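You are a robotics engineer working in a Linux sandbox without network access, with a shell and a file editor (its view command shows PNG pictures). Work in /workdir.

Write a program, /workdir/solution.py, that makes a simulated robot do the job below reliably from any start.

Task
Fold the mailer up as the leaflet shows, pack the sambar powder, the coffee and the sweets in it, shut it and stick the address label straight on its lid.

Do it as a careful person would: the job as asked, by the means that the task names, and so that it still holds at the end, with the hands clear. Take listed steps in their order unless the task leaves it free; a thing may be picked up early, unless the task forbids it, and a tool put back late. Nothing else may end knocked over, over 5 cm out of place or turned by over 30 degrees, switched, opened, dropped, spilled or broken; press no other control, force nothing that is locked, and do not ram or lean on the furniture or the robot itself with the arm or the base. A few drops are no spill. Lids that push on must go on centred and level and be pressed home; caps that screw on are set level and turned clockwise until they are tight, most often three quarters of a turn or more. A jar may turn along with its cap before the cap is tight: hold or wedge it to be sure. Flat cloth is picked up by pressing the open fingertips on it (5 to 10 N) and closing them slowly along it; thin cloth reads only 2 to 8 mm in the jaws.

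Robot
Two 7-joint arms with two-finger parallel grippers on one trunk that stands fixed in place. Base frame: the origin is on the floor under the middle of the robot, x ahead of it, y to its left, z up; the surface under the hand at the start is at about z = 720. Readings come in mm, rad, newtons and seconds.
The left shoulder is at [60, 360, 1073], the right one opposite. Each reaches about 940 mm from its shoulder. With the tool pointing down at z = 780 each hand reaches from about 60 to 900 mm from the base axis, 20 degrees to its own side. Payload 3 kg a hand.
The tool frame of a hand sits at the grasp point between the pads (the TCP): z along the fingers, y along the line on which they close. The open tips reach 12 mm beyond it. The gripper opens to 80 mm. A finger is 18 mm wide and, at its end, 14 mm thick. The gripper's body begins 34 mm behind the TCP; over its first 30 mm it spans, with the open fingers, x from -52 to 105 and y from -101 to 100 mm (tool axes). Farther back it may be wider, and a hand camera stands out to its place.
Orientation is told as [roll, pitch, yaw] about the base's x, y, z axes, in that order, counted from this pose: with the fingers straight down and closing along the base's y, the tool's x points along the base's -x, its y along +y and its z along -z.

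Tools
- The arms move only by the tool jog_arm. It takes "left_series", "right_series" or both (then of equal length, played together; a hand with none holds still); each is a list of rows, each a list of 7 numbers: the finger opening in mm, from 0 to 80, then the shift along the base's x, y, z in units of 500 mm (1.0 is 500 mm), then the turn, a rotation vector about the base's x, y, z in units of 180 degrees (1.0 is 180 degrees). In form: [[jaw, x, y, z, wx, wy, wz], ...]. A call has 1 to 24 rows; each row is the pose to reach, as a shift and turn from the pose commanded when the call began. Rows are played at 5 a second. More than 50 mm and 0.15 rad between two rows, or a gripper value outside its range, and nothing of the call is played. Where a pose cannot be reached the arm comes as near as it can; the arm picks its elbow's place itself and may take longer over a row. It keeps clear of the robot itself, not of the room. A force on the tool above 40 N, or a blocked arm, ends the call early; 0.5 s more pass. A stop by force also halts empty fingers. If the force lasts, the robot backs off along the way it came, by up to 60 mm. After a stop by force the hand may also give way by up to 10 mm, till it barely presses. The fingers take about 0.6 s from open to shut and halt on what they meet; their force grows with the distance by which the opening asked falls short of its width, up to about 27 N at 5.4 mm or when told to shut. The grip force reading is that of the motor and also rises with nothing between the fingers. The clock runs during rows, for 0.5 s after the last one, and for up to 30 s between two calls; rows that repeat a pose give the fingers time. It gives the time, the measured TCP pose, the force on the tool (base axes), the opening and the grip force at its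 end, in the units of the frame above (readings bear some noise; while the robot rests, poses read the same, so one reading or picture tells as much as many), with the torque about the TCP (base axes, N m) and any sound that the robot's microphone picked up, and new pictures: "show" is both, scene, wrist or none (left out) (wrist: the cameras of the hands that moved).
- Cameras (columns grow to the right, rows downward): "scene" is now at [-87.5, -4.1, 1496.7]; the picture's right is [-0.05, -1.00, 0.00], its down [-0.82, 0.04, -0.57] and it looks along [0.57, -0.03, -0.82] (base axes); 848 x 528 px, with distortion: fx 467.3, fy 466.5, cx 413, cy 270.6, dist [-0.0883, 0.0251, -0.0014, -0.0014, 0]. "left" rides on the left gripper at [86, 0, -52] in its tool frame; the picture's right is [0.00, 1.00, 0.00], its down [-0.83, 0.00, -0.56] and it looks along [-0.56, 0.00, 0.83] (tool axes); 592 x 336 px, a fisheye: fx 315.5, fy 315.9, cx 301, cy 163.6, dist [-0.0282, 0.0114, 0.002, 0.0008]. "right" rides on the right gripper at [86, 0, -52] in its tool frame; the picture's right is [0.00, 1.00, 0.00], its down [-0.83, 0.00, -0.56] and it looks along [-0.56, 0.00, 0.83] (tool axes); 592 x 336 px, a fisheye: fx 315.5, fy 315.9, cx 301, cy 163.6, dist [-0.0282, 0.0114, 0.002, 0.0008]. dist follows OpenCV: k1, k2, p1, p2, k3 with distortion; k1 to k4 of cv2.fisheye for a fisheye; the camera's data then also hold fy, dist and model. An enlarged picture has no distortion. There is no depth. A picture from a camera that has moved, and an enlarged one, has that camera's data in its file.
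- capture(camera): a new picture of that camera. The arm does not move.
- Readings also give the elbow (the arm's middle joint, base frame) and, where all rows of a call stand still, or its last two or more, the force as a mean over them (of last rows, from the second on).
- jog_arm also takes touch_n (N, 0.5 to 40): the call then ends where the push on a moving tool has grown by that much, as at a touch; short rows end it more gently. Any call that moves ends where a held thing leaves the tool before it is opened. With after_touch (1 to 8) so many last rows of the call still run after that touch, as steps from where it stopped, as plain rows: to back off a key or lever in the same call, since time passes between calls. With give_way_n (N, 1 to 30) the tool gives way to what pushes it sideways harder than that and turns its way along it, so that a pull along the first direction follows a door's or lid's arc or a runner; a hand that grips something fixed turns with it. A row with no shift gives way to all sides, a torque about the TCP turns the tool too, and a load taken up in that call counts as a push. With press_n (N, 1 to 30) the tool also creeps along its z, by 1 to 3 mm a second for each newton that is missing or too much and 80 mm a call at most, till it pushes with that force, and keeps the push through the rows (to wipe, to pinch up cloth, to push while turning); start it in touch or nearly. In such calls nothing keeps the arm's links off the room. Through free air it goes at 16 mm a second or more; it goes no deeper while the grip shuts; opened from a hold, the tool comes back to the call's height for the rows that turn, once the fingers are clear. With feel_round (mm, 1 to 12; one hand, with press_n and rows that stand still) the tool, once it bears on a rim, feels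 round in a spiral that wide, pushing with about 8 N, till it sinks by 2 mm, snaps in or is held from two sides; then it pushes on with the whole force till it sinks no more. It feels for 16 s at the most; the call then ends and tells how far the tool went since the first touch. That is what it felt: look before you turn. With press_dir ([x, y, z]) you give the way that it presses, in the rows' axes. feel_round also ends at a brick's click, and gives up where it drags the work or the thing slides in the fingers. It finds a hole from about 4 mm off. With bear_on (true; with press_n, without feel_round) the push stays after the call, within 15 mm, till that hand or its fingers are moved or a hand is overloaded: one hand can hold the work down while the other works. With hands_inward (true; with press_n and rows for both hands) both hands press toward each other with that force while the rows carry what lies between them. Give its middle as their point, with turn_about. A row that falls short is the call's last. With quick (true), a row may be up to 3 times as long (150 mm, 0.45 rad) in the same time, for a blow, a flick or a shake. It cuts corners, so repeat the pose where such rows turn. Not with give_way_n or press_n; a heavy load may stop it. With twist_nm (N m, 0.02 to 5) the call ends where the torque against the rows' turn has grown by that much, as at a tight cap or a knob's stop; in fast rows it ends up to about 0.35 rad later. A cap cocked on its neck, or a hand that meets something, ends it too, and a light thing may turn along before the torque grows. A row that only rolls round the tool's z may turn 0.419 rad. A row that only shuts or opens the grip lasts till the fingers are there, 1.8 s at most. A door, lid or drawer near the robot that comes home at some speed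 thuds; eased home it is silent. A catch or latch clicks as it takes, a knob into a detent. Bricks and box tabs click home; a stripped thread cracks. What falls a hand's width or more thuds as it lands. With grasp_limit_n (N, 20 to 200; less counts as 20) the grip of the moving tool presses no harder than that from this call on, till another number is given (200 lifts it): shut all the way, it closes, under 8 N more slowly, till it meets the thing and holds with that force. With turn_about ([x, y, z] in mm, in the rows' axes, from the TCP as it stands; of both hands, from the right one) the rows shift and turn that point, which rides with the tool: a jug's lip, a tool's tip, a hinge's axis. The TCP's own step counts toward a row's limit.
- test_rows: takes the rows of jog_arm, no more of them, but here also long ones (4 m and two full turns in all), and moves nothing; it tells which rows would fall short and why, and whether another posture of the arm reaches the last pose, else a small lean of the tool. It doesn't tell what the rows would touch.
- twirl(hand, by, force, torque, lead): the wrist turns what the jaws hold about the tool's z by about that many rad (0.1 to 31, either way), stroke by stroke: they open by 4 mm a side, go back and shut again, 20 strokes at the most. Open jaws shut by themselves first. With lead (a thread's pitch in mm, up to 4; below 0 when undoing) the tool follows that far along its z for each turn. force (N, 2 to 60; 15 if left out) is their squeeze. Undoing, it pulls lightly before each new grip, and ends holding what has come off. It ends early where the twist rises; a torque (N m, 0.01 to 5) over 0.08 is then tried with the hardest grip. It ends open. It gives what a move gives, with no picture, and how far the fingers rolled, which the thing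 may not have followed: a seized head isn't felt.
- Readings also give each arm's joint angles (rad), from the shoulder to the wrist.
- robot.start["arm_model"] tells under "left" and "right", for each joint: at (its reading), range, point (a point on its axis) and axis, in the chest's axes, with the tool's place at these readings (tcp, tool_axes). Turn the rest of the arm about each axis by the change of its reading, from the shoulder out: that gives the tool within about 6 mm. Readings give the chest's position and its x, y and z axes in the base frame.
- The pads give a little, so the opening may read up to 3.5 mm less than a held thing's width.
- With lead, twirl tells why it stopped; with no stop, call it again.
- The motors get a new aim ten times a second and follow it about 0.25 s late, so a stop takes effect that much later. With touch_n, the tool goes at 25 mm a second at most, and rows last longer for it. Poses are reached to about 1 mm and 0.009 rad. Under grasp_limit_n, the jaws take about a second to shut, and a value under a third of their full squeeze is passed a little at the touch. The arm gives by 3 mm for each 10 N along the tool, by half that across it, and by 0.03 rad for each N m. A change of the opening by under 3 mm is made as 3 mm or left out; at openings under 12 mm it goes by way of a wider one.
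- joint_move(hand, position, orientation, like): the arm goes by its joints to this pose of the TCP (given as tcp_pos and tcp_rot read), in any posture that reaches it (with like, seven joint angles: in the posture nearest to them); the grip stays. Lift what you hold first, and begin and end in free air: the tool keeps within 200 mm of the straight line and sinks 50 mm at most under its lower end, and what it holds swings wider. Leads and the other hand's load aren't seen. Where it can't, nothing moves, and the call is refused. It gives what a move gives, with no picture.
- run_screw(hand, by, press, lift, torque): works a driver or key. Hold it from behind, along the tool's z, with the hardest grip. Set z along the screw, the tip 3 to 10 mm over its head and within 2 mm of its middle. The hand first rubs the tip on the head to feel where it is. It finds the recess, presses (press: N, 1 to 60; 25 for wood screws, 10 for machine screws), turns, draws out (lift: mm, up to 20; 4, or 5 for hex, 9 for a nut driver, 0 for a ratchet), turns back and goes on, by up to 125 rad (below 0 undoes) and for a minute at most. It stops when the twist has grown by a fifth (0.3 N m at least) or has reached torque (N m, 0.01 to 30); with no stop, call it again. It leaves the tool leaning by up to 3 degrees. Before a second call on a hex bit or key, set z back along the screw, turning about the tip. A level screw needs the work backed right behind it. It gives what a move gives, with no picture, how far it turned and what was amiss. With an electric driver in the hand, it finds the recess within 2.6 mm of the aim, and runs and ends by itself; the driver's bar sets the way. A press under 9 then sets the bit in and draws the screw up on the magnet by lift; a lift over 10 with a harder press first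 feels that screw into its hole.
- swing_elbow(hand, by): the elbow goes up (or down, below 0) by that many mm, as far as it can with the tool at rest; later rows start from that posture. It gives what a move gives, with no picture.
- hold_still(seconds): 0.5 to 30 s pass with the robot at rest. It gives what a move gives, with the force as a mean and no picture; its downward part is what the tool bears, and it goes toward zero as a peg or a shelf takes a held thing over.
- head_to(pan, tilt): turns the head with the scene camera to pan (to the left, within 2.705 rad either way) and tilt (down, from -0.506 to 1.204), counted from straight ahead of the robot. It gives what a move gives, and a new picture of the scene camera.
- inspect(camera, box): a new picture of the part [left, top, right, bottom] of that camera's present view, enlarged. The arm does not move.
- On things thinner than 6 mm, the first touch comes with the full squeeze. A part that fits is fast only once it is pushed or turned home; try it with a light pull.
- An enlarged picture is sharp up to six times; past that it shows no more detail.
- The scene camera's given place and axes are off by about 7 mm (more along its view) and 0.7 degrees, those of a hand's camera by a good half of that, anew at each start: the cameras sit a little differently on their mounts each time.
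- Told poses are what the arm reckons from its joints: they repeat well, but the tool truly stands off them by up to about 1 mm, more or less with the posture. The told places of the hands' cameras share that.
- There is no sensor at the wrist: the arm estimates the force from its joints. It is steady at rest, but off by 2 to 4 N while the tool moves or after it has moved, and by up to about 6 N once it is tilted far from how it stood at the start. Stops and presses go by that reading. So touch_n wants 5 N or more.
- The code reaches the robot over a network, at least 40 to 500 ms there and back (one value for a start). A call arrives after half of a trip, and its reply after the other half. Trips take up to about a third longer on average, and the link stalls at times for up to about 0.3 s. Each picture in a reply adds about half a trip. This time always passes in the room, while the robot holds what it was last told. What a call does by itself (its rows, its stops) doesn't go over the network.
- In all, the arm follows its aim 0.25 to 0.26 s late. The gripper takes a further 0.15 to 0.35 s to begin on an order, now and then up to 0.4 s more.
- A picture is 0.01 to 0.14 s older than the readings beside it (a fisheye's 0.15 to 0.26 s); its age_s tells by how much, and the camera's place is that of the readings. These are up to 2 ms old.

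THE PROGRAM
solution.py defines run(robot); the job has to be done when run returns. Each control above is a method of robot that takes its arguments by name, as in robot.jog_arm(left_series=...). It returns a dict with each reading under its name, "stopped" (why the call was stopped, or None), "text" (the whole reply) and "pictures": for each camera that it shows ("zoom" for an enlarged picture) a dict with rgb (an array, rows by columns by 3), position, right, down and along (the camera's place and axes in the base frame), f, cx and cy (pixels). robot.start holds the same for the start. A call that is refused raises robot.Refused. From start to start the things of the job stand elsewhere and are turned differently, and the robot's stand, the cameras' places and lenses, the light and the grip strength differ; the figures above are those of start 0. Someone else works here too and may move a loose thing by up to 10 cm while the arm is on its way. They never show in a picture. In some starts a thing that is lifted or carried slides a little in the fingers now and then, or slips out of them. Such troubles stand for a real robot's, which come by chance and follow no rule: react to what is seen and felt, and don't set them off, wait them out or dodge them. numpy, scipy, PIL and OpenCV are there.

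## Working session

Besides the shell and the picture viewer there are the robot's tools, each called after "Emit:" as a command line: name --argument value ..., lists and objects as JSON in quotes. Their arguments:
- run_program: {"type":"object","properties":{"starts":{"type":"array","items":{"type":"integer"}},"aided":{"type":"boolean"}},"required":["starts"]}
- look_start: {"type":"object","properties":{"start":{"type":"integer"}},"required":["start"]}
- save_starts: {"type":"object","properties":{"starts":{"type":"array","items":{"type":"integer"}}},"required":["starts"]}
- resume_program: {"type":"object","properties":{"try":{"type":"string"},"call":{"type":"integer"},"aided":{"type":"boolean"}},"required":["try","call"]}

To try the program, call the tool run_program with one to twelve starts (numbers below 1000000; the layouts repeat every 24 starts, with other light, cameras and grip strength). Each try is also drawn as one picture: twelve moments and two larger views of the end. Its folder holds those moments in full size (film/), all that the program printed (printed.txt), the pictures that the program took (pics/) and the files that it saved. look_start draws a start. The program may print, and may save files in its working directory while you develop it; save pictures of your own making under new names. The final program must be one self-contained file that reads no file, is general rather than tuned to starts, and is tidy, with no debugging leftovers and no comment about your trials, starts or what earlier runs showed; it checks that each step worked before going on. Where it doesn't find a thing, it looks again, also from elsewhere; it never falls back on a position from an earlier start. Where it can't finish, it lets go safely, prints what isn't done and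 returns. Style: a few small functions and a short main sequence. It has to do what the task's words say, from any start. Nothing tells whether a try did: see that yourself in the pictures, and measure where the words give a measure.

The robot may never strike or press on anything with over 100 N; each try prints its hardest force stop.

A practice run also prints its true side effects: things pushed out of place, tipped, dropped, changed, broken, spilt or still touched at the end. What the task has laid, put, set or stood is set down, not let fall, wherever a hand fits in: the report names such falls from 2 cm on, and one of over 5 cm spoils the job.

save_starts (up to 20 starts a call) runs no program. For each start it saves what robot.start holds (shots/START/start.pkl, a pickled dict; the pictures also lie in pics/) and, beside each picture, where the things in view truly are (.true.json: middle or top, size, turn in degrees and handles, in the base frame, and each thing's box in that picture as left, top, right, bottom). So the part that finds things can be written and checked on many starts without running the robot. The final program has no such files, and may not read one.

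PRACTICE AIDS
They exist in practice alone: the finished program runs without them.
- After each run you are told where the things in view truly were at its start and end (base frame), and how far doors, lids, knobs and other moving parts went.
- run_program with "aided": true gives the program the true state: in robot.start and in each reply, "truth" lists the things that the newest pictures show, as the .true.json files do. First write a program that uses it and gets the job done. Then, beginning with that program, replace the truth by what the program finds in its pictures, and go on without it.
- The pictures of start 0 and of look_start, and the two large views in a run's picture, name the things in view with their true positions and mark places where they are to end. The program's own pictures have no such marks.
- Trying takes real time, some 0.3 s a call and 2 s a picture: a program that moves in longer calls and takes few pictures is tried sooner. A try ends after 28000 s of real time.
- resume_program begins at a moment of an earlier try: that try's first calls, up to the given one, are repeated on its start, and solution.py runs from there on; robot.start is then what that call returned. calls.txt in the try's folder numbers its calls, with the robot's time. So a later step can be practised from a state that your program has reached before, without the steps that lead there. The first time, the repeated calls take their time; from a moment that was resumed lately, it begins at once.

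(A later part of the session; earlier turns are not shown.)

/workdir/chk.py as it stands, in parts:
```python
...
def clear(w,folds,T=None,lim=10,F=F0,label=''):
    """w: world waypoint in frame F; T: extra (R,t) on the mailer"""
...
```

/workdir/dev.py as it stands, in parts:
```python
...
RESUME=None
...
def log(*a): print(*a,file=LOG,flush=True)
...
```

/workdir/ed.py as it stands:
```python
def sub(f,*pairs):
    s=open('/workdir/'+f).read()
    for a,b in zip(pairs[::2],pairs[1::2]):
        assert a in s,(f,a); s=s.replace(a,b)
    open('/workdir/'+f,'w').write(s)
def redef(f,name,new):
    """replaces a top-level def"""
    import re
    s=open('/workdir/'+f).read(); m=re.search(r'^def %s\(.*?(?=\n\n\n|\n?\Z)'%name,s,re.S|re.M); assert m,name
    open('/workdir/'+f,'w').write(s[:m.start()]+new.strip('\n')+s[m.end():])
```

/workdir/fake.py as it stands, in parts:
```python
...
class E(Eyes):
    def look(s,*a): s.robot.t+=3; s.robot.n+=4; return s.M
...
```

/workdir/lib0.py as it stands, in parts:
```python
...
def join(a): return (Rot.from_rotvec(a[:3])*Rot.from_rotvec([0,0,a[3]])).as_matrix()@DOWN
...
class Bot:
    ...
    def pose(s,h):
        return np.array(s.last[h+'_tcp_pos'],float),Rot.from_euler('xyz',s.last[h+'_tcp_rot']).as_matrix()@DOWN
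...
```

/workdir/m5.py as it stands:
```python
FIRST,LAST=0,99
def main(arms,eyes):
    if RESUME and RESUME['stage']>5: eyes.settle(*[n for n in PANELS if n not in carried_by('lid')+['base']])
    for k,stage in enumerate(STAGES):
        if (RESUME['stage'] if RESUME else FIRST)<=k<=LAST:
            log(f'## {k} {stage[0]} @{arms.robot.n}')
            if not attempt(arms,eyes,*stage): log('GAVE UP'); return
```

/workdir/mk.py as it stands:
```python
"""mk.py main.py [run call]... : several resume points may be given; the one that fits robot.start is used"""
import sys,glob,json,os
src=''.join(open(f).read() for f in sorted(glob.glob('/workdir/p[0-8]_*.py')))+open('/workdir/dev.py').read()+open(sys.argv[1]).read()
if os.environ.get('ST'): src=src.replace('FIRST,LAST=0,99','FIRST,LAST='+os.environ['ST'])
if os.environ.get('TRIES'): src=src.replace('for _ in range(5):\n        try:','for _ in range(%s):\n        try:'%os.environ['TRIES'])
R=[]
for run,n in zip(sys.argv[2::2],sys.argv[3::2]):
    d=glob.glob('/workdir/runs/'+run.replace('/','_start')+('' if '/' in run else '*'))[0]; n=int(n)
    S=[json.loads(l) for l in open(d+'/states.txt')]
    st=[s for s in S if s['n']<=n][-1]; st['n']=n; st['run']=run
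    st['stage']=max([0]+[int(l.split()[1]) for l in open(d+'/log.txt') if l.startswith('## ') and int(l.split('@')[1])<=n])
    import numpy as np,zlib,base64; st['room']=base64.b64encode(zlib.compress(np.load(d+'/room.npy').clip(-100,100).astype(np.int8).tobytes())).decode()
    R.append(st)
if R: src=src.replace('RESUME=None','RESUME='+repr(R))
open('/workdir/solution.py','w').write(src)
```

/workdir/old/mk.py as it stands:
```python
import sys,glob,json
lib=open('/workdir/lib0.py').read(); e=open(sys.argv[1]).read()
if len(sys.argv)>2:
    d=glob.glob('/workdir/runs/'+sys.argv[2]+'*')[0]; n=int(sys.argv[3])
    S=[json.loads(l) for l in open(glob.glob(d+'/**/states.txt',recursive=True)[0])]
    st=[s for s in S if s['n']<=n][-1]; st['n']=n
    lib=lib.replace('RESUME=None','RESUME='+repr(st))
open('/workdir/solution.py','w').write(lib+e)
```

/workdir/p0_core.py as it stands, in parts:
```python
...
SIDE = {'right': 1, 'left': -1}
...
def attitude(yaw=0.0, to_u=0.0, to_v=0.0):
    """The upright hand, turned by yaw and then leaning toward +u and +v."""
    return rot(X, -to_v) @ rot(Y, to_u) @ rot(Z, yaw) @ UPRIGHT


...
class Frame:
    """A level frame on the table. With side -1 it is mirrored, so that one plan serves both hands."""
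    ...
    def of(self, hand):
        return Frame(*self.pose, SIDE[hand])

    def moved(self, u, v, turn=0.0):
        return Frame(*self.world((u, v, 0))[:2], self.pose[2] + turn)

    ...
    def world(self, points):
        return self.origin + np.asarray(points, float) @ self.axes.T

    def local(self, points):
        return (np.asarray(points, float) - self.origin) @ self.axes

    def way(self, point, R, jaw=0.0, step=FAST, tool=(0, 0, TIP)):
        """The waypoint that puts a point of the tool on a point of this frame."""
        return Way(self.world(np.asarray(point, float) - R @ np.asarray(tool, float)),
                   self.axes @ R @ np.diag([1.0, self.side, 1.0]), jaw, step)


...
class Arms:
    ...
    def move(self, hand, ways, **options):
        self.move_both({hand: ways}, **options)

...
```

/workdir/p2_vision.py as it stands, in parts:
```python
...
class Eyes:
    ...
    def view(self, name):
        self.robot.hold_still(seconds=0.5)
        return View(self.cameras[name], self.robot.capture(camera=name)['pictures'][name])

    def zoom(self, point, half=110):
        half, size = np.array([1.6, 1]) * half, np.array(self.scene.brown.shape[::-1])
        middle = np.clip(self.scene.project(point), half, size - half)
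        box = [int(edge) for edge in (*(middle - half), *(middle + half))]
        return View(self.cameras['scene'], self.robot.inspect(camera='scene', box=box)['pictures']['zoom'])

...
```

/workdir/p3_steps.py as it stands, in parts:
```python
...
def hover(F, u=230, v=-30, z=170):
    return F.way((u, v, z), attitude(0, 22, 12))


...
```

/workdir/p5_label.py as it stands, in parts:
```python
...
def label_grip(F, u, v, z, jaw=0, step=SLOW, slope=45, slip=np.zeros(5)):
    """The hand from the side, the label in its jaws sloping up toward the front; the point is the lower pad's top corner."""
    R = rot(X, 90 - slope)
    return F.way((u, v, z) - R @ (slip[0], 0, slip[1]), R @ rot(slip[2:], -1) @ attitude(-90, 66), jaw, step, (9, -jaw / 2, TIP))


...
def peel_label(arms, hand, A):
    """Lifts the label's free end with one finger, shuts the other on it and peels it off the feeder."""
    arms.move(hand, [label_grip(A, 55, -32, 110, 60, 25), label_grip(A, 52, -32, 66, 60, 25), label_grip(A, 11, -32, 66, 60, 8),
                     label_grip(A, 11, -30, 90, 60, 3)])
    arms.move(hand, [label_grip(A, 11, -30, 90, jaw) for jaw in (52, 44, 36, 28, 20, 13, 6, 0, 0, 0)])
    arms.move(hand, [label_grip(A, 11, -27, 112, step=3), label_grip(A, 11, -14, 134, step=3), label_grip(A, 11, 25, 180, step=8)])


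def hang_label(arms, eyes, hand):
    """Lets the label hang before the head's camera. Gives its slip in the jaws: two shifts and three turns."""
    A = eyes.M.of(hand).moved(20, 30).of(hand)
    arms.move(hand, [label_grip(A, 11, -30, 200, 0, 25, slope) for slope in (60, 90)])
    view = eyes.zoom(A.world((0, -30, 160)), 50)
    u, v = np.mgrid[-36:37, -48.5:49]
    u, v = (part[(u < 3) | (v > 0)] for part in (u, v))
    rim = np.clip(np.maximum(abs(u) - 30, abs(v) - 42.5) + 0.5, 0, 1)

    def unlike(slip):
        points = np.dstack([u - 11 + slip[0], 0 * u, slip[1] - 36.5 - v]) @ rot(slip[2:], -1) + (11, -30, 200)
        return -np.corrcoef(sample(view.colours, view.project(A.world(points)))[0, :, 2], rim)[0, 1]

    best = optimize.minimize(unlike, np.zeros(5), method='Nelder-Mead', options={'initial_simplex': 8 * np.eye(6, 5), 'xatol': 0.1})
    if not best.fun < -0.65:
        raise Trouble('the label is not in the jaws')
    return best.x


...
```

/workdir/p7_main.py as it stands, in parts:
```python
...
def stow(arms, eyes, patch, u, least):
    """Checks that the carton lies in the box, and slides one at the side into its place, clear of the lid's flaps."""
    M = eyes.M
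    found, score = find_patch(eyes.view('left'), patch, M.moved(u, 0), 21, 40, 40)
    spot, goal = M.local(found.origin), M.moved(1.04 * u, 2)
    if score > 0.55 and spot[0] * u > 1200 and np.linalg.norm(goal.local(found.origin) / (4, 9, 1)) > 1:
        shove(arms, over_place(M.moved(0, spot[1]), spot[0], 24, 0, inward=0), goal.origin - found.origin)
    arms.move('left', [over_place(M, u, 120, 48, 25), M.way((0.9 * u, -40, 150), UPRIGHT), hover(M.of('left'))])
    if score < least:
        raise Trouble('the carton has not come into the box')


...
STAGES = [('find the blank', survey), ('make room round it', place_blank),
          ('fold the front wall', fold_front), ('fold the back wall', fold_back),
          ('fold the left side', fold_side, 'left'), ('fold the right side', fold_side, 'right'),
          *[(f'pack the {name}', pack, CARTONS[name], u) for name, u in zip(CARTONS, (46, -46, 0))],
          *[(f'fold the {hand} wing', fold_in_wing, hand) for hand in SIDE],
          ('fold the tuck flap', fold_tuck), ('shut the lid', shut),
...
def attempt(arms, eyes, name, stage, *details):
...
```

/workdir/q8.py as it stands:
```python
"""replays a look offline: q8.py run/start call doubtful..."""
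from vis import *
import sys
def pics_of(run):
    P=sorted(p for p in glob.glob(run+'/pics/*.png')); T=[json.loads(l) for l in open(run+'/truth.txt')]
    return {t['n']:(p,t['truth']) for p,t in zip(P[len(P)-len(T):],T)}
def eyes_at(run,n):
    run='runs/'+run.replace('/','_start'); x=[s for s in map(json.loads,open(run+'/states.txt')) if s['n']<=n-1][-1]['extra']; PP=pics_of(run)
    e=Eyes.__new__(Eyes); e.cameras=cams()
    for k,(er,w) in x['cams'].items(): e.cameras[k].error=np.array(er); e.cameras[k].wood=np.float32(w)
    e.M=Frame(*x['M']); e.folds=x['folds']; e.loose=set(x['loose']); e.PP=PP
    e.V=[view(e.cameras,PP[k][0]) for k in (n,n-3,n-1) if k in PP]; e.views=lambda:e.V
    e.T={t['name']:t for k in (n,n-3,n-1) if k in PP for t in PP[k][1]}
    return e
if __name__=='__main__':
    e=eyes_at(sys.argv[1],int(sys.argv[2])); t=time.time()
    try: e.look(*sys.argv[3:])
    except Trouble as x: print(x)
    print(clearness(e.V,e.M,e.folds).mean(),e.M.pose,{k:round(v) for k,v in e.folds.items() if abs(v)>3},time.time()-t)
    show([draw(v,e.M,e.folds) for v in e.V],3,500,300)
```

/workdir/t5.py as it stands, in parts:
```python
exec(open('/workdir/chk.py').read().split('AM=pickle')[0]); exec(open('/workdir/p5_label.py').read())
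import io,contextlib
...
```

```bash
cd /workdir && cat > q23.py <<'E'
from q8 import *
ims=[]
for run,n in (('091_start32',80),('091_start80',80),('091_start56',80),('091_start32',75),('091_start80',75),('091_start57',75)):
    PP=pics_of('runs/'+run); n=min([k for k in PP if PP[k][0].endswith('left.png')==(n==75)],key=lambda k:abs(k-n))
    p,t=PP[n]; im=cv2.imread(p); ims.append(cv2.resize(im,(530,310)))
cv2.imwrite('v/a.png',np.vstack([np.hstack(ims[:3]),np.hstack(ims[3:])]))
E
OMP_NUM_THREADS=1 python3 q23.py
```

```text
(no output)
```

View /workdir/v/a.png

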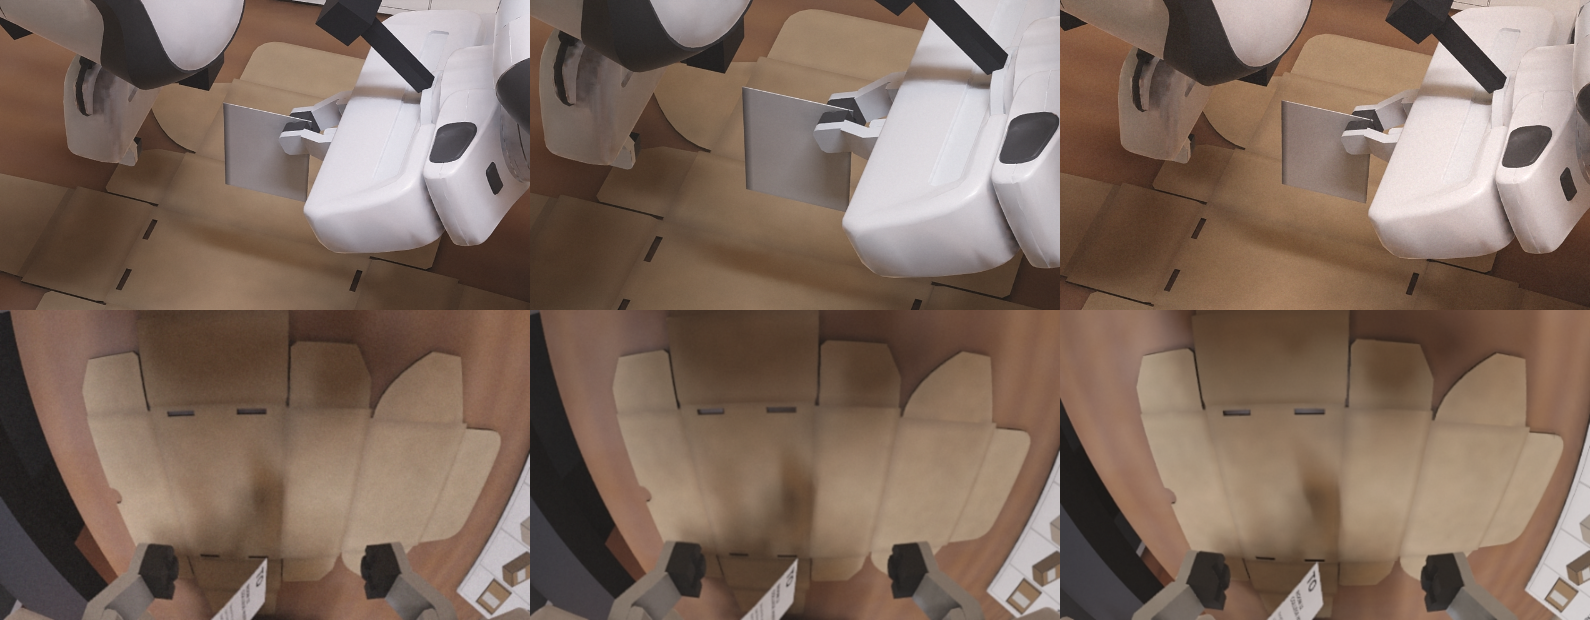

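```bash
cd /workdir; python3 - <<'E'
from ed import *
sub('p5_label.py',"""    A = eyes.M.of(hand).moved(20, 30).of(hand)
""","""    x, y, _ = eyes.M.of(hand).world((20, 30, 0))
    A = Frame(x, y, -90 + y / 10 + 6 * SIDE[hand]).of(hand)
""")
E
cat > m8.py <<'E'
def main(arms,eyes):
    for k,stage in enumerate(STAGES[:14]):
        if k in (6,7,8) or (RESUME and k<RESUME['stage']): continue
        log(f'## {k} {stage[0]} @{arms.robot.n}')
        if not attempt(arms,eyes,*stage): log('GAVE UP'); return
    log(f'## 14 exp @{arms.robot.n}')
    hand='right'; arms.move('left',[hover(eyes.M.of('left'))]); A=eyes.look().moved(18,0).of(hand); o=[]
    def pk(tag):
        eyes.view('left'); eyes.zoom(A.world((0,0,100)),60); t=SPY.truth['address label']
        o.append(f"{SPY.n}({' '.join(f'{x:.0f}' for x in A.local(t['centre']))} y{t['yaw']-A.pose[2]:.0f} t{t['tilt']} z{t['foot_top_z'][0]-720:.0f} L{SPY.truth['mailer lid']['now']:.0f})")
    def at(v,z,slope,s): return label_grip(A,11,v,z,0,3 if z<146 else 10,slope,np.array(s,float))
    arms.move('left',[A.way((-25,42,150),attitude(-90,-20),80)])
    for s,far in (((0,1,0,0,0),0),((0,1,0,0,5),0),((0,1,0,6,0),0),((0,6,0,0,0),1),((0,1,0,0,0),1)):
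        o.clear()
        arms.move(hand,[at(-5,190,54,s),at(-5,146,54,s),at(-5,135,54,s)]); pk('')
        arms.move(hand,[at(-19,121,60,s)]); pk('')
        if far: arms.move(hand,[at(-17,110,76,s)]); pk(''); arms.move(hand,[at(-19,121,60,s)])
        arms.move(hand,[at(-5,135,54,s),at(5,145,60,s),at(15,170,60,s)]); pk('')
        log('  LAY',s,*o)
    arms.move('left',[hover(eyes.M.of('left'))]); hang_label(arms,eyes,hand)
E
python3 mk.py m8.py
```

```text
(no output)
```

Emit:
run_program --starts '[32,76]' --aided true

```text
start 32: the program ran to its end; ended at 901 s after 477 calls; force stops 0; side effects: parcel label is still touched; picture: runs/092_start32/film.png
truly, at the start (base frame, mm): mailer middle [456.0, 125.0, 721.0], turned -134.0 degrees; sambar powder middle [611.0, 497.0, 738.0], turned 73.0 degrees; mailer inside top [459.0, 122.0, 723.0], turned -134.0 degrees; coffee middle [528.0, 516.0, 738.0], turned 77.0 degrees; sweets middle [445.0, 535.0, 738.0], turned 81.0 degrees; address label middle [441.0, -204.0, 795.0], turned -112.0 degrees; mailer back wall middle [520.0, 63.0, 721.0], turned to -0.0 degrees (shut 90.0, open 0.0); mailer lid middle [582.0, 3.0, 721.0], turned to -0.0 degrees (shut 90.0, open 0.0); mailer left back ear middle [598.0, 146.0, 721.0], turned to 0.0 degrees (shut 90.0, open 0.0); mailer left lid wing middle [657.0, 80.0, 721.0], turned to 0.0 degrees (shut 90.0, open 0.0); mailer right back ear middle [439.0, -18.0, 721.0], turned to 0.0 degrees (shut 90.0, open 0.0); parcel goods board middle [528.0, 516.0, 724.0], turned 77.0 degrees; mailer left outer wall middle [545.0, 217.0, 721.0], turned to -0.0 degrees (shut 90.0, open 0.0); mailer right lid wing middle [507.0, -74.0, 721.0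], turned to 0.0 degrees (shut 90.0, open 0.0); mailer left wall top middle [572.0, 244.0, 721.0], turned to 0.0 degrees (shut 90.0, open 0.0); mailer right outer wall middle [367.0, 33.0, 721.0], turned to -0.0 degrees (shut 90.0, open 0.0)
truly, at the end (base frame, mm): sambar powder middle [611.0, 497.0, 738.0], turned 73.0 degrees; coffee middle [528.0, 516.0, 738.0], turned 77.0 degrees; sweets middle [445.0, 535.0, 738.0], turned 81.0 degrees; address label middle [497.0, -12.0, 880.0], turned -83.0 degrees; mailer right wall top middle [494.0, -63.0, 791.0], turned to 88.2 degrees (shut 90.0, open 0.0); mailer lid middle [500.0, 27.0, 792.0], turned to 87.5 degrees (shut 90.0, open 0.0); mailer right lid wing middle [495.0, -53.0, 767.0], turned to 94.0 degrees (shut 90.0, open 0.0); mailer right inner wall middle [495.0, -59.0, 757.0], turned to 91.2 degrees (shut 90.0, open 0.0); mailer right outer wall middle [494.0, -66.0, 756.0], turned to 89.6 degrees (shut 90.0, open 0.0); mailer right front ear middle [464.0, -61.0, 755.0], turned to 89.5 degrees (shut 90.0, open 0.0); mailer tuck flap middle [448.0, 30.0, 762.0], turned to 92.1 degrees (shut 90.0, open 0.0); mailer back wall middle [553.0, 24.0, 756.0], turned to 90.9 degrees (shut 90.0, open 0.0); mailer front wall middle [445.0, 31.0, 756.0], turned to 89.3 degrees (shut 90.0, open 0.0); mailer left wall top middle [505.0, 117.0, 791.0], turned to 88.3 degrees (shut 90.0, open 0.0); mailer left lid wing middle [504.0, 107.0, 767.0], turned to 94.5 degrees (shut 90.0, open 0.0); mailer left outer wall middle [505.0, 121.0, 756.0], turned to 89.6 degrees (shut 90.0, open 0.0)
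truly, parts that move: mailer back wall turns from 90 (shut) to 0 (open) degrees: -0 at the start, -0 to 144.9 on the way, 90.9 at the end; mailer lid turns from 90 (shut) to 0 (open) degrees: -0 at the start, -1.6 to 87.6 on the way, 87.5 at the end; mailer left back ear turns from 90 (shut) to 0 (open) degrees: 0 at the start, -19.6 to 144.4 on the way, 89.5 at the end; mailer left lid wing turns from 90 (shut) to 0 (open) degrees: 0 at the start, 0 to 159.9 on the way, 94.5 at the end; mailer right back ear turns from 90 (shut) to 0 (open) degrees: 0 at the start, -19.6 to 158 on the way, 89.5 at the end; mailer left outer wall turns from 90 (shut) to 0 (open) degrees: -0 at the start, -0 to 90.4 on the way, 89.6 at the end; mailer right lid wing turns from 90 (shut) to 0 (open) degrees: 0 at the start, 0 to 161.7 on the way, 94 at the end; mailer left wall top turns from 90 (shut) to 0 (open) degrees: 0 at the start, -0.3 to 92.2 on the way, 88.3 at the end

start 76: the program ran to its end; ended at 805 s after 485 calls; force stops 0; side effects: parcel label is still touched; picture: runs/092_start76/film.png
truly, at the start (base frame, mm): mailer middle [425.0, -131.0, 721.0], turned -53.0 degrees; sambar powder middle [581.0, 218.0, 738.0], turned 33.0 degrees; mailer inside top [428.0, -129.0, 723.0], turned -53.0 degrees; coffee middle [529.0, 286.0, 738.0], turned 37.0 degrees; sweets middle [478.0, 353.0, 738.0], turned 41.0 degrees; address label middle [430.0, -438.0, 795.0], turned -84.0 degrees; parcel goods board middle [529.0, 286.0, 724.0], turned 37.0 degrees; mailer right outer wall middle [501.0, -234.0, 721.0], turned to -0.0 degrees (shut 90.0, open 0.0); mailer right wall top middle [524.0, -264.0, 721.0], turned to 0.0 degrees (shut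 90.0, open 0.0); mailer right front ear middle [423.0, -275.0, 721.0], turned to -0.0 degrees (shut 90.0, open 0.0); mailer right inner wall middle [546.0, -294.0, 721.0], turned to 0.0 degrees (shut 90.0, open 0.0); mailer right back ear middle [563.0, -171.0, 721.0], turned to 0.0 degrees (shut 90.0, open 0.0); mailer front wall middle [354.0, -184.0, 721.0], turned to 0.0 degrees (shut 90.0, open 0.0); mailer back wall middle [496.0, -78.0, 721.0], turned to -0.0 degrees (shut 90.0, open 0.0); label feeder middle [470.0, -433.0, 757.0], turned -84.0 degrees; mailer left lid wing middle [502.0, 60.0, 721.0], turned to 0.0 degrees (shut 90.0, open 0.0)
truly, at the end (base frame, mm): sambar powder middle [581.0, 218.0, 738.0], turned 33.0 degrees; coffee middle [529.0, 286.0, 738.0], turned 37.0 degrees; sweets middle [478.0, 353.0, 738.0], turned 41.0 degrees; address label middle [518.0, -104.0, 878.0], turned -93.0 degrees; mailer lid middle [520.0, -77.0, 792.0], turned to 87.5 degrees (shut 90.0, open 0.0); mailer right wall top middle [519.0, -167.0, 791.0], turned to 88.3 degrees (shut 90.0, open 0.0); mailer right lid wing middle [519.0, -157.0, 766.0], turned to 94.6 degrees (shut 90.0, open 0.0); mailer right inner wall middle [519.0, -163.0, 757.0], turned to 91.2 degrees (shut 90.0, open 0.0); mailer right outer wall middle [519.0, -171.0, 756.0], turned to 89.6 degrees (shut 90.0, open 0.0); mailer tuck flap middle [468.0, -77.0, 762.0], turned to 92.1 degrees (shut 90.0, open 0.0); mailer right front ear middle [489.0, -167.0, 755.0], turned to 89.5 degrees (shut 90.0, open 0.0); mailer front wall middle [465.0, -77.0, 756.0], turned to 89.4 degrees (shut 90.0, open 0.0); mailer back wall middle [573.0, -77.0, 756.0], turned to 90.9 degrees (shut 90.0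, open 0.0); mailer left wall top middle [519.0, 13.0, 791.0], turned to 88.9 degrees (shut 90.0, open 0.0); mailer left lid wing middle [519.0, 3.0, 766.0], turned to 93.2 degrees (shut 90.0, open 0.0); mailer left outer wall middle [519.0, 16.0, 756.0], turned to 89.6 degrees (shut 90.0, open 0.0)
truly, parts that move: mailer right outer wall turns from 90 (shut) to 0 (open) degrees: -0 at the start, -0.2 to 90.4 on the way, 89.6 at the end; mailer right wall top turns from 90 (shut) to 0 (open) degrees: 0 at the start, 0 to 98.2 on the way, 88.3 at the end; mailer right front ear turns from 90 (shut) to 0 (open) degrees: -0 at the start, -0 to 152.1 on the way, 89.5 at the end; mailer right inner wall turns from 90 (shut) to 0 (open) degrees: 0 at the start, -0.1 to 103.6 on the way, 91.2 at the end; mailer right back ear turns from 90 (shut) to 0 (open) degrees: 0 at the start, -21.4 to 156.5 on the way, 89.5 at the end; mailer front wall turns from 90 (shut) to 0 (open) degrees: 0 at the start, 0 to 130.7 on the way, 89.4 at the end; mailer back wall turns from 90 (shut) to 0 (open) degrees: -0 at the start, -0 to 145.5 on the way, 90.9 at the end; mailer left lid wing turns from 90 (shut) to 0 (open) degrees: 0 at the start, 0 to 161.5 on the way, 93.2 at the end
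```

```bash
cd /workdir; for d in runs/092*; do ./lg $(basename $d) | grep -E "==|LAY|slip|>>|STOP|TROU|addres|## 14" | cut -c1-200; done
```

```text
== 092_start32
   [387] addres z75 0.95 err(1.4 -0.2 -1.0) top76
   [391] addres z75 0.96 err(1.4 -1.2 -1.0) top76
   [397] slip [ 1.4  4.6 -1.1  0.4  0.6]
## 14 exp @397
  LAY (0, 1, 0, 0, 0) 408(1 14 113 y-1 t56 z72 L87) 412(2 6 101 y-1 t41 z72 L87) 416(10 27 130 y35 t76 z83 L87)
  LAY (0, 1, 0, 0, 5) 420(16 22 106 y-22 t47 z69 L87) 424(19 13 101 y-27 t35 z72 L87) 428(17 32 134 y-14 t64 z89 L87)
  LAY (0, 1, 0, 6, 0) 432(20 23 107 y-23 t47 z69 L87) 436(22 15 102 y-28 t35 z72 L87) 440(21 33 134 y-14 t64 z88 L87)
  LAY (0, 6, 0, 0, 0) 444(16 26 103 y-18 t46 z65 L87) 448(18 17 98 y-24 t30 z71 L87) 452(25 19 94 y-37 t16 z72 L88) 457(17 35 129 y-10 t64 z84 L88)
  LAY (0, 1, 0, 0, 0) 461(16 23 106 y-18 t46 z70 L88) 465(18 15 101 y-23 t34 z72 L88) 469(20 17 96 y-25 t23 z72 L88) 474(17 33 133 y-9 t64 z88 L88)
   [477] slip [ -0.2  -1.3  -1.1 -22.6   0.2]
== 092_start76
   [395] addres z75 0.91 err(-0.5 0.2 0.0) top76
   [399] addres z75 0.96 err(0.5 -0.8 0.0) top76
   [405] slip [ 0.8  0.5 -1.   0.5  0.8]
## 14 exp @405
  LAY (0, 1, 0, 0, 0) 416(-1 16 106 y1 t53 z72 L88) 420(-2 8 100 y-0 t39 z72 L88) 424(8 27 128 y41 t78 z81 L88)
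  LAY (0, 1, 0, 0, 5) 428(10 23 105 y-17 t47 z69 L88) 432(12 15 100 y-21 t34 z72 L88) 436(9 33 133 y-11 t63 z90 L88)
  LAY (0, 1, 0, 6, 0) 440(14 23 105 y-18 t47 z68 L88) 444(15 15 100 y-24 t34 z72 L88) 448(14 33 133 y-10 t64 z88 L88)
  LAY (0, 6, 0, 0, 0) 452(10 27 101 y-14 t46 z65 L88) 456(11 18 97 y-19 t31 z71 L88) 460(13 19 92 y-24 t13 z72 L88) 465(9 36 128 y-6 t63 z85 L88)
  LAY (0, 1, 0, 0, 0) 469(9 24 105 y-13 t47 z69 L88) 473(10 15 99 y-18 t33 z72 L88) 477(11 17 94 y-19 t20 z72 L88) 482(9 33 132 y-5 t64 z88 L88)
   [485] slip [ -1.6  -2.6  -0.9 -15.1   0.8]
```

```bash
cd /workdir; cat > q23.py <<'E'
from q8 import *
ims=[]
for run,n in (('089_start32',501),('089_start26',507),('089_start32',498),('092_start32',407),('092_start32',411),('092_start76',415)):
    PP=pics_of('runs/'+run)
    p,t=PP[n]; im=cv2.imread(p); print(im.shape)
    if n==498: im=im[130:360,280:650]
    ims.append(cv2.resize(im,(530,320)))
cv2.imwrite('v/a.png',np.vstack([np.hstack(ims[:3]),np.hstack(ims[3:])]))
E
OMP_NUM_THREADS=1 python3 q23.py
```

```text
(527, 848, 3)
(527, 848, 3)
(527, 848, 3)
(336, 592, 3)
(336, 592, 3)
(336, 592, 3)
```

View /workdir/v/a.png

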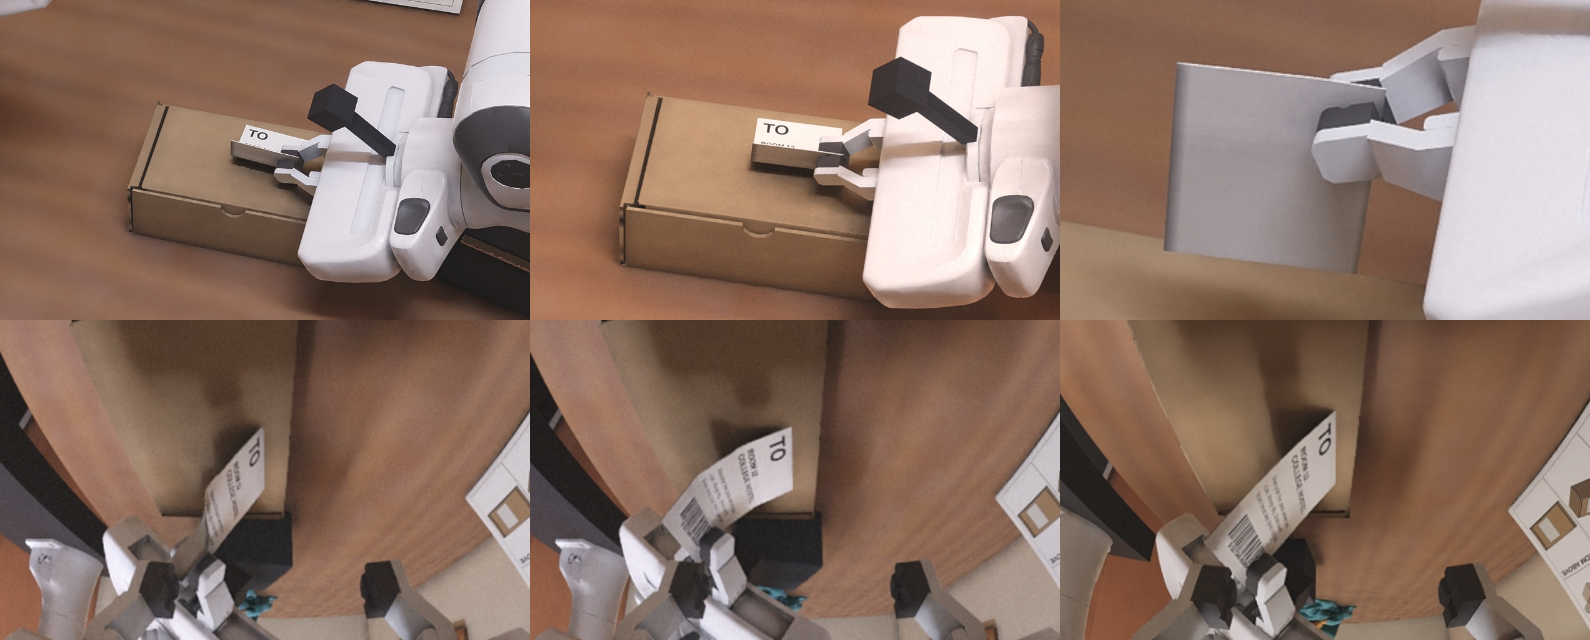

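```bash
cd /workdir && python3 - <<'E'
from ed import *
sub('p5_label.py',"""label_grip(A, 55, -32, 110, 60, 25), label_grip(A, 52, -32, 66, 60, 25), label_grip(A, 11, -32, 66, 60, 8),
                     label_grip(A, 11, -30, 90, 60, 3)])
    arms.move(hand, [label_grip(A, 11, -30, 90, jaw)""","""label_grip(A, 55, -33, 110, 60, 25), label_grip(A, 52, -33, 66, 60, 25), label_grip(A, 11, -33, 66, 60, 8),
                     label_grip(A, 11, -31, 90, 60, 3)])
    arms.move(hand, [label_grip(A, 11, -31, 90, jaw)""","label_grip(A, 11, -27, 112, step=3), label_grip(A, 11, -14, 134","label_grip(A, 11, -28, 112, step=3), label_grip(A, 11, -15, 134")
sub('p7_main.py',"M.moved(1.04 * u, 2)","M.moved(1.05 * u, 2)","(46, -46, 0)","(45, -45, 0)")
E
python3 mk.py m5.py && python3 fake.py 2>&1 | tail -3; ./mkfinal; python3 -m pyflakes solution.py 2>&1 | head; awk 'length>150' solution.py | wc -l; cp solution.py final_v1.py
```

```text
shut the lid True 648 405
peel the label off True 674 424
stick the label on True 751 449
1234 /workdir/solution.py
python3.13: No module named pyflakes
1
```

Emit:
run_program --starts '[12,13,14,15,16,17,18,19,20,21,22,23]'

```text
start 12: the program ran to its end; ended at 1037 s after 573 calls; force stops 0; side effects: none; picture: runs/093_start12/film.png
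truly, at the start (base frame, mm): mailer middle [479.0, 119.0, 721.0], turned -127.0 degrees; sambar powder middle [390.0, 399.0, 738.0], turned -86.0 degrees; mailer inside top [482.0, 117.0, 723.0], turned -127.0 degrees; coffee middle [474.0, 410.0, 738.0], turned -82.0 degrees; sweets middle [558.0, 422.0, 738.0], turned -78.0 degrees; address label middle [482.0, -289.0, 795.0], turned -61.0 degrees; parcel goods board middle [474.0, 410.0, 724.0], turned -82.0 degrees; mailer right wall top middle [379.0, -13.0, 721.0], turned to 0.0 degrees (shut 90.0, open 0.0); mailer right inner wall middle [356.0, -42.0, 721.0], turned to 0.0 degrees (shut 90.0, open 0.0); mailer right outer wall middle [401.0, 17.0, 721.0], turned to -0.0 degrees (shut 90.0, open 0.0); mailer right back ear middle [479.0, -24.0, 721.0], turned to 0.0 degrees (shut 90.0, open 0.0); mailer left front ear middle [479.0, 263.0, 721.0], turned to -0.0 degrees (shut 90.0, open 0.0); mailer right front ear middle [341.0, 81.0, 721.0], turned to -0.0 degrees (shut 90.0, open 0.0); mailer right lid wing middle [553.0, -72.0, 721.0], turned to 0.0 degrees (shut 90.0, open 0.0); mailer left inner wall middle [602.0, 281.0, 721.0], turned to 0.0 degrees (shut 90.0, open 0.0); mailer back wall middle [550.0, 66.0, 721.0], turned to -0.0 degrees (shut 90.0, open 0.0)
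truly, at the end (base frame, mm): mailer middle [509.0, 1.0, 721.0], turned -92.0 degrees; address label middle [507.0, -18.0, 790.0], turned -90.0 degrees; label feeder middle [517.0, -269.0, 757.0], turned -61.0 degrees; mailer left wall top middle [511.0, 91.0, 791.0], turned to 88.7 degrees (shut 90.0, open 0.0); mailer left outer wall middle [511.0, 94.0, 756.0], turned to 89.6 degrees (shut 90.0, open 0.0); mailer left front ear middle [481.0, 92.0, 755.0], turned to 89.5 degrees (shut 90.0, open 0.0); mailer left inner wall middle [511.0, 87.0, 757.0], turned to 90.7 degrees (shut 90.0, open 0.0); mailer left lid wing middle [513.0, 81.0, 763.0], turned to 94.5 degrees (shut 90.0, open 0.0); mailer right wall top middle [506.0, -89.0, 791.0], turned to 88.6 degrees (shut 90.0, open 0.0); mailer right outer wall middle [506.0, -93.0, 756.0], turned to 89.6 degrees (shut 90.0, open 0.0); mailer right front ear middle [476.0, -88.0, 755.0], turned to 89.5 degrees (shut 90.0, open 0.0); mailer right inner wall middle [506.0, -85.0, 757.0], turned to 90.8 degrees (shut 90.0, open 0.0); mailer right lid wing middle [508.0, -79.0, 763.0], turned to 94.7 degrees (shut 90.0, open 0.0); mailer lid middle [509.0, 1.0, 788.0], turned to 91.5 degrees (shut 90.0, open 0.0); parcel goods board middle [474.0, 410.0, 724.0], turned -82.0 degrees; mailer front wall middle [454.0, 3.0, 756.0], turned to 89.4 degrees (shut 90.0, open 0.0)
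truly, parts that move: mailer right wall top turns from 90 (shut) to 0 (open) degrees: 0 at the start, 0 to 99.2 on the way, 88.6 at the end; mailer right inner wall turns from 90 (shut) to 0 (open) degrees: 0 at the start, 0 to 100.3 on the way, 90.8 at the end; mailer right outer wall turns from 90 (shut) to 0 (open) degrees: -0 at the start, -1.2 to 90.4 on the way, 89.6 at the end; mailer right back ear turns from 90 (shut) to 0 (open) degrees: 0 at the start, -19.6 to 156.7 on the way, 89.5 at the end; mailer left front ear turns from 90 (shut) to 0 (open) degrees: -0 at the start, -0.6 to 151.8 on the way, 89.5 at the end; mailer right front ear turns from 90 (shut) to 0 (open) degrees: -0 at the start, -0.6 to 151.7 on the way, 89.5 at the end; mailer right lid wing turns from 90 (shut) to 0 (open) degrees: 0 at the start, 0 to 160.7 on the way, 94.7 at the end; mailer left inner wall turns from 90 (shut) to 0 (open) degrees: 0 at the start, 0 to 101.5 on the way, 90.7 at the end
Could not pack the coffee: the carton has not come into the box
The mailer is folded, packed, shut and labelled.

start 13: the program ran to its end; ended at 950 s after 525 calls; force stops 0; side effects: none; picture: runs/093_start13/film.png
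truly, at the start (base frame, mm): mailer middle [458.0, 43.0, 721.0], turned -67.0 degrees; sambar powder middle [622.0, 510.0, 738.0], turned 112.0 degrees; mailer inside top [461.0, 45.0, 723.0], turned -67.0 degrees; coffee middle [546.0, 473.0, 738.0], turned 116.0 degrees; sweets middle [470.0, 435.0, 738.0], turned 120.0 degrees; address label middle [418.0, -275.0, 795.0], turned -58.0 degrees; mailer right back ear middle [582.0, -28.0, 721.0], turned to 0.0 degrees (shut 90.0, open 0.0); mailer back wall middle [539.0, 78.0, 721.0], turned to -0.0 degrees (shut 90.0, open 0.0); mailer right lid wing middle [661.0, 12.0, 721.0], turned to 0.0 degrees (shut 90.0, open 0.0); mailer right outer wall middle [507.0, -75.0, 721.0], turned to -0.0 degrees (shut 90.0, open 0.0); mailer lid middle [619.0, 111.0, 721.0], turned to -0.0 degrees (shut 90.0, open 0.0); mailer right wall top middle [522.0, -110.0, 721.0], turned to 0.0 degrees (shut 90.0, open 0.0); mailer right inner wall middle [536.0, -144.0, 721.0], turned to 0.0 degrees (shut 90.0, open 0.0); mailer right front ear middle [421.0, -95.0, 721.0], turned to -0.0 degrees (shut 90.0, open 0.0); mailer tuck flap middle [696.0, 143.0, 721.0], turned to -0.0 degrees (shut 90.0, open 0.0); mailer left back ear middle [494.0, 182.0, 721.0], turned to 0.0 degrees (shut 90.0, open 0.0)
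truly, at the end (base frame, mm): mailer middle [506.0, 10.0, 721.0], turned -92.0 degrees; address label middle [504.0, -9.0, 790.0], turned -91.0 degrees; label feeder middle [453.0, -253.0, 757.0], turned -58.0 degrees; mailer left wall top middle [510.0, 100.0, 791.0], turned to 88.9 degrees (shut 90.0, open 0.0); mailer left outer wall middle [510.0, 104.0, 756.0], turned to 89.6 degrees (shut 90.0, open 0.0); mailer left front ear middle [479.0, 101.0, 755.0], turned to 89.5 degrees (shut 90.0, open 0.0); mailer left inner wall middle [510.0, 97.0, 757.0], turned to 90.5 degrees (shut 90.0, open 0.0); mailer left lid wing middle [511.0, 90.0, 763.0], turned to 94.4 degrees (shut 90.0, open 0.0); mailer right wall top middle [503.0, -80.0, 791.0], turned to 88.0 degrees (shut 90.0, open 0.0); mailer right outer wall middle [503.0, -83.0, 756.0], turned to 89.6 degrees (shut 90.0, open 0.0); mailer right front ear middle [472.0, -79.0, 755.0], turned to 89.5 degrees (shut 90.0, open 0.0); mailer right inner wall middle [503.0, -76.0, 757.0], turned to 91.4 degrees (shut 90.0, open 0.0); mailer right lid wing middle [505.0, -71.0, 763.0], turned to 92.7 degrees (shut 90.0, open 0.0); mailer lid middle [507.0, 10.0, 788.0], turned to 91.5 degrees (shut 90.0, open 0.0); mailer front wall middle [452.0, 12.0, 756.0], turned to 89.4 degrees (shut 90.0, open 0.0); mailer tuck flap middle [455.0, 12.0, 755.0], turned to 88.1 degrees (shut 90.0, open 0.0)
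truly, parts that move: mailer right back ear turns from 90 (shut) to 0 (open) degrees: 0 at the start, -21.6 to 156.8 on the way, 89.5 at the end; mailer back wall turns from 90 (shut) to 0 (open) degrees: -0 at the start, -0.1 to 145.6 on the way, 91 at the end; mailer right lid wing turns from 90 (shut) to 0 (open) degrees: 0 at the start, 0 to 158.6 on the way, 92.7 at the end; mailer right outer wall turns from 90 (shut) to 0 (open) degrees: -0 at the start, -1.1 to 90.4 on the way, 89.6 at the end; mailer lid turns from 90 (shut) to 0 (open) degrees: -0 at the start, -1.8 to 91.5 on the way, 91.5 at the end; mailer right wall top turns from 90 (shut) to 0 (open) degrees: 0 at the start, 0 to 98.8 on the way, 88 at the end; mailer right inner wall turns from 90 (shut) to 0 (open) degrees: 0 at the start, -0.1 to 106.3 on the way, 91.4 at the end; mailer right front ear turns from 90 (shut) to 0 (open) degrees: -0 at the start, -0 to 149.7 on the way, 89.5 at the end
The mailer is folded, packed, shut and labelled.

start 14: the program ran to its end; ended at 1102 s after 528 calls; force stops 0; side effects: none; picture: runs/093_start14/film.png
truly, at the start (base frame, mm): mailer middle [412.0, 163.0, 721.0], turned -99.0 degrees; sambar powder middle [531.0, 451.0, 738.0], turned 65.0 degrees; mailer inside top [416.0, 163.0, 723.0], turned -99.0 degrees; coffee middle [452.0, 480.0, 738.0], turned 69.0 degrees; sweets middle [372.0, 510.0, 738.0], turned 73.0 degrees; address label middle [435.0, -254.0, 795.0], turned -117.0 degrees; mailer right back ear middle [481.0, 38.0, 721.0], turned to 0.0 degrees (shut 90.0, open 0.0); parcel goods board middle [452.0, 480.0, 724.0], turned 69.0 degrees; mailer right lid wing middle [569.0, 31.0, 721.0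], turned to 0.0 degrees (shut 90.0, open 0.0); mailer right outer wall middle [393.0, 37.0, 721.0], turned to -0.0 degrees (shut 90.0, open 0.0); mailer back wall middle [500.0, 150.0, 721.0], turned to -0.0 degrees (shut 90.0, open 0.0); mailer right wall top middle [387.0, -1.0, 721.0], turned to 0.0 degrees (shut 90.0, open 0.0); mailer lid middle [586.0, 137.0, 721.0], turned to -0.0 degrees (shut 90.0, open 0.0); mailer right inner wall middle [382.0, -37.0, 721.0], turned to 0.0 degrees (shut 90.0, open 0.0); mailer left inner wall middle [443.0, 364.0, 721.0], turned to 0.0 degrees (shut 90.0, open 0.0); mailer right front ear middle [309.0, 64.0, 721.0], turned to -0.0 degrees (shut 90.0, open 0.0)
truly, at the end (base frame, mm): mailer middle [510.0, 0.0, 721.0], turned -92.0 degrees; address label middle [507.0, -19.0, 790.0], turned -91.0 degrees; label feeder middle [471.0, -273.0, 757.0], turned -117.0 degrees; mailer left wall top middle [513.0, 90.0, 791.0], turned to 89.0 degrees (shut 90.0, open 0.0); mailer left outer wall middle [513.0, 93.0, 756.0], turned to 89.6 degrees (shut 90.0, open 0.0); mailer left front ear middle [482.0, 91.0, 755.0], turned to 89.5 degrees (shut 90.0, open 0.0); mailer right wall top middle [507.0, -90.0, 791.0], turned to 89.4 degrees (shut 90.0, open 0.0); mailer left inner wall middle [513.0, 86.0, 757.0], turned to 90.4 degrees (shut 90.0, open 0.0); mailer left lid wing middle [514.0, 80.0, 763.0], turned to 94.4 degrees (shut 90.0, open 0.0); mailer right outer wall middle [507.0, -94.0, 756.0], turned to 89.6 degrees (shut 90.0, open 0.0); mailer right front ear middle [477.0, -89.0, 755.0], turned to 89.5 degrees (shut 90.0, open 0.0); mailer right inner wall middle [507.0, -86.0, 757.0], turned to 90.0 degrees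 (shut 90.0, open 0.0); mailer right lid wing middle [509.0, -79.0, 763.0], turned to 95.9 degrees (shut 90.0, open 0.0); mailer lid middle [510.0, 0.0, 788.0], turned to 91.5 degrees (shut 90.0, open 0.0); mailer front wall middle [456.0, 2.0, 756.0], turned to 89.4 degrees (shut 90.0, open 0.0); mailer tuck flap middle [459.0, 1.0, 755.0], turned to 88.1 degrees (shut 90.0, open 0.0)
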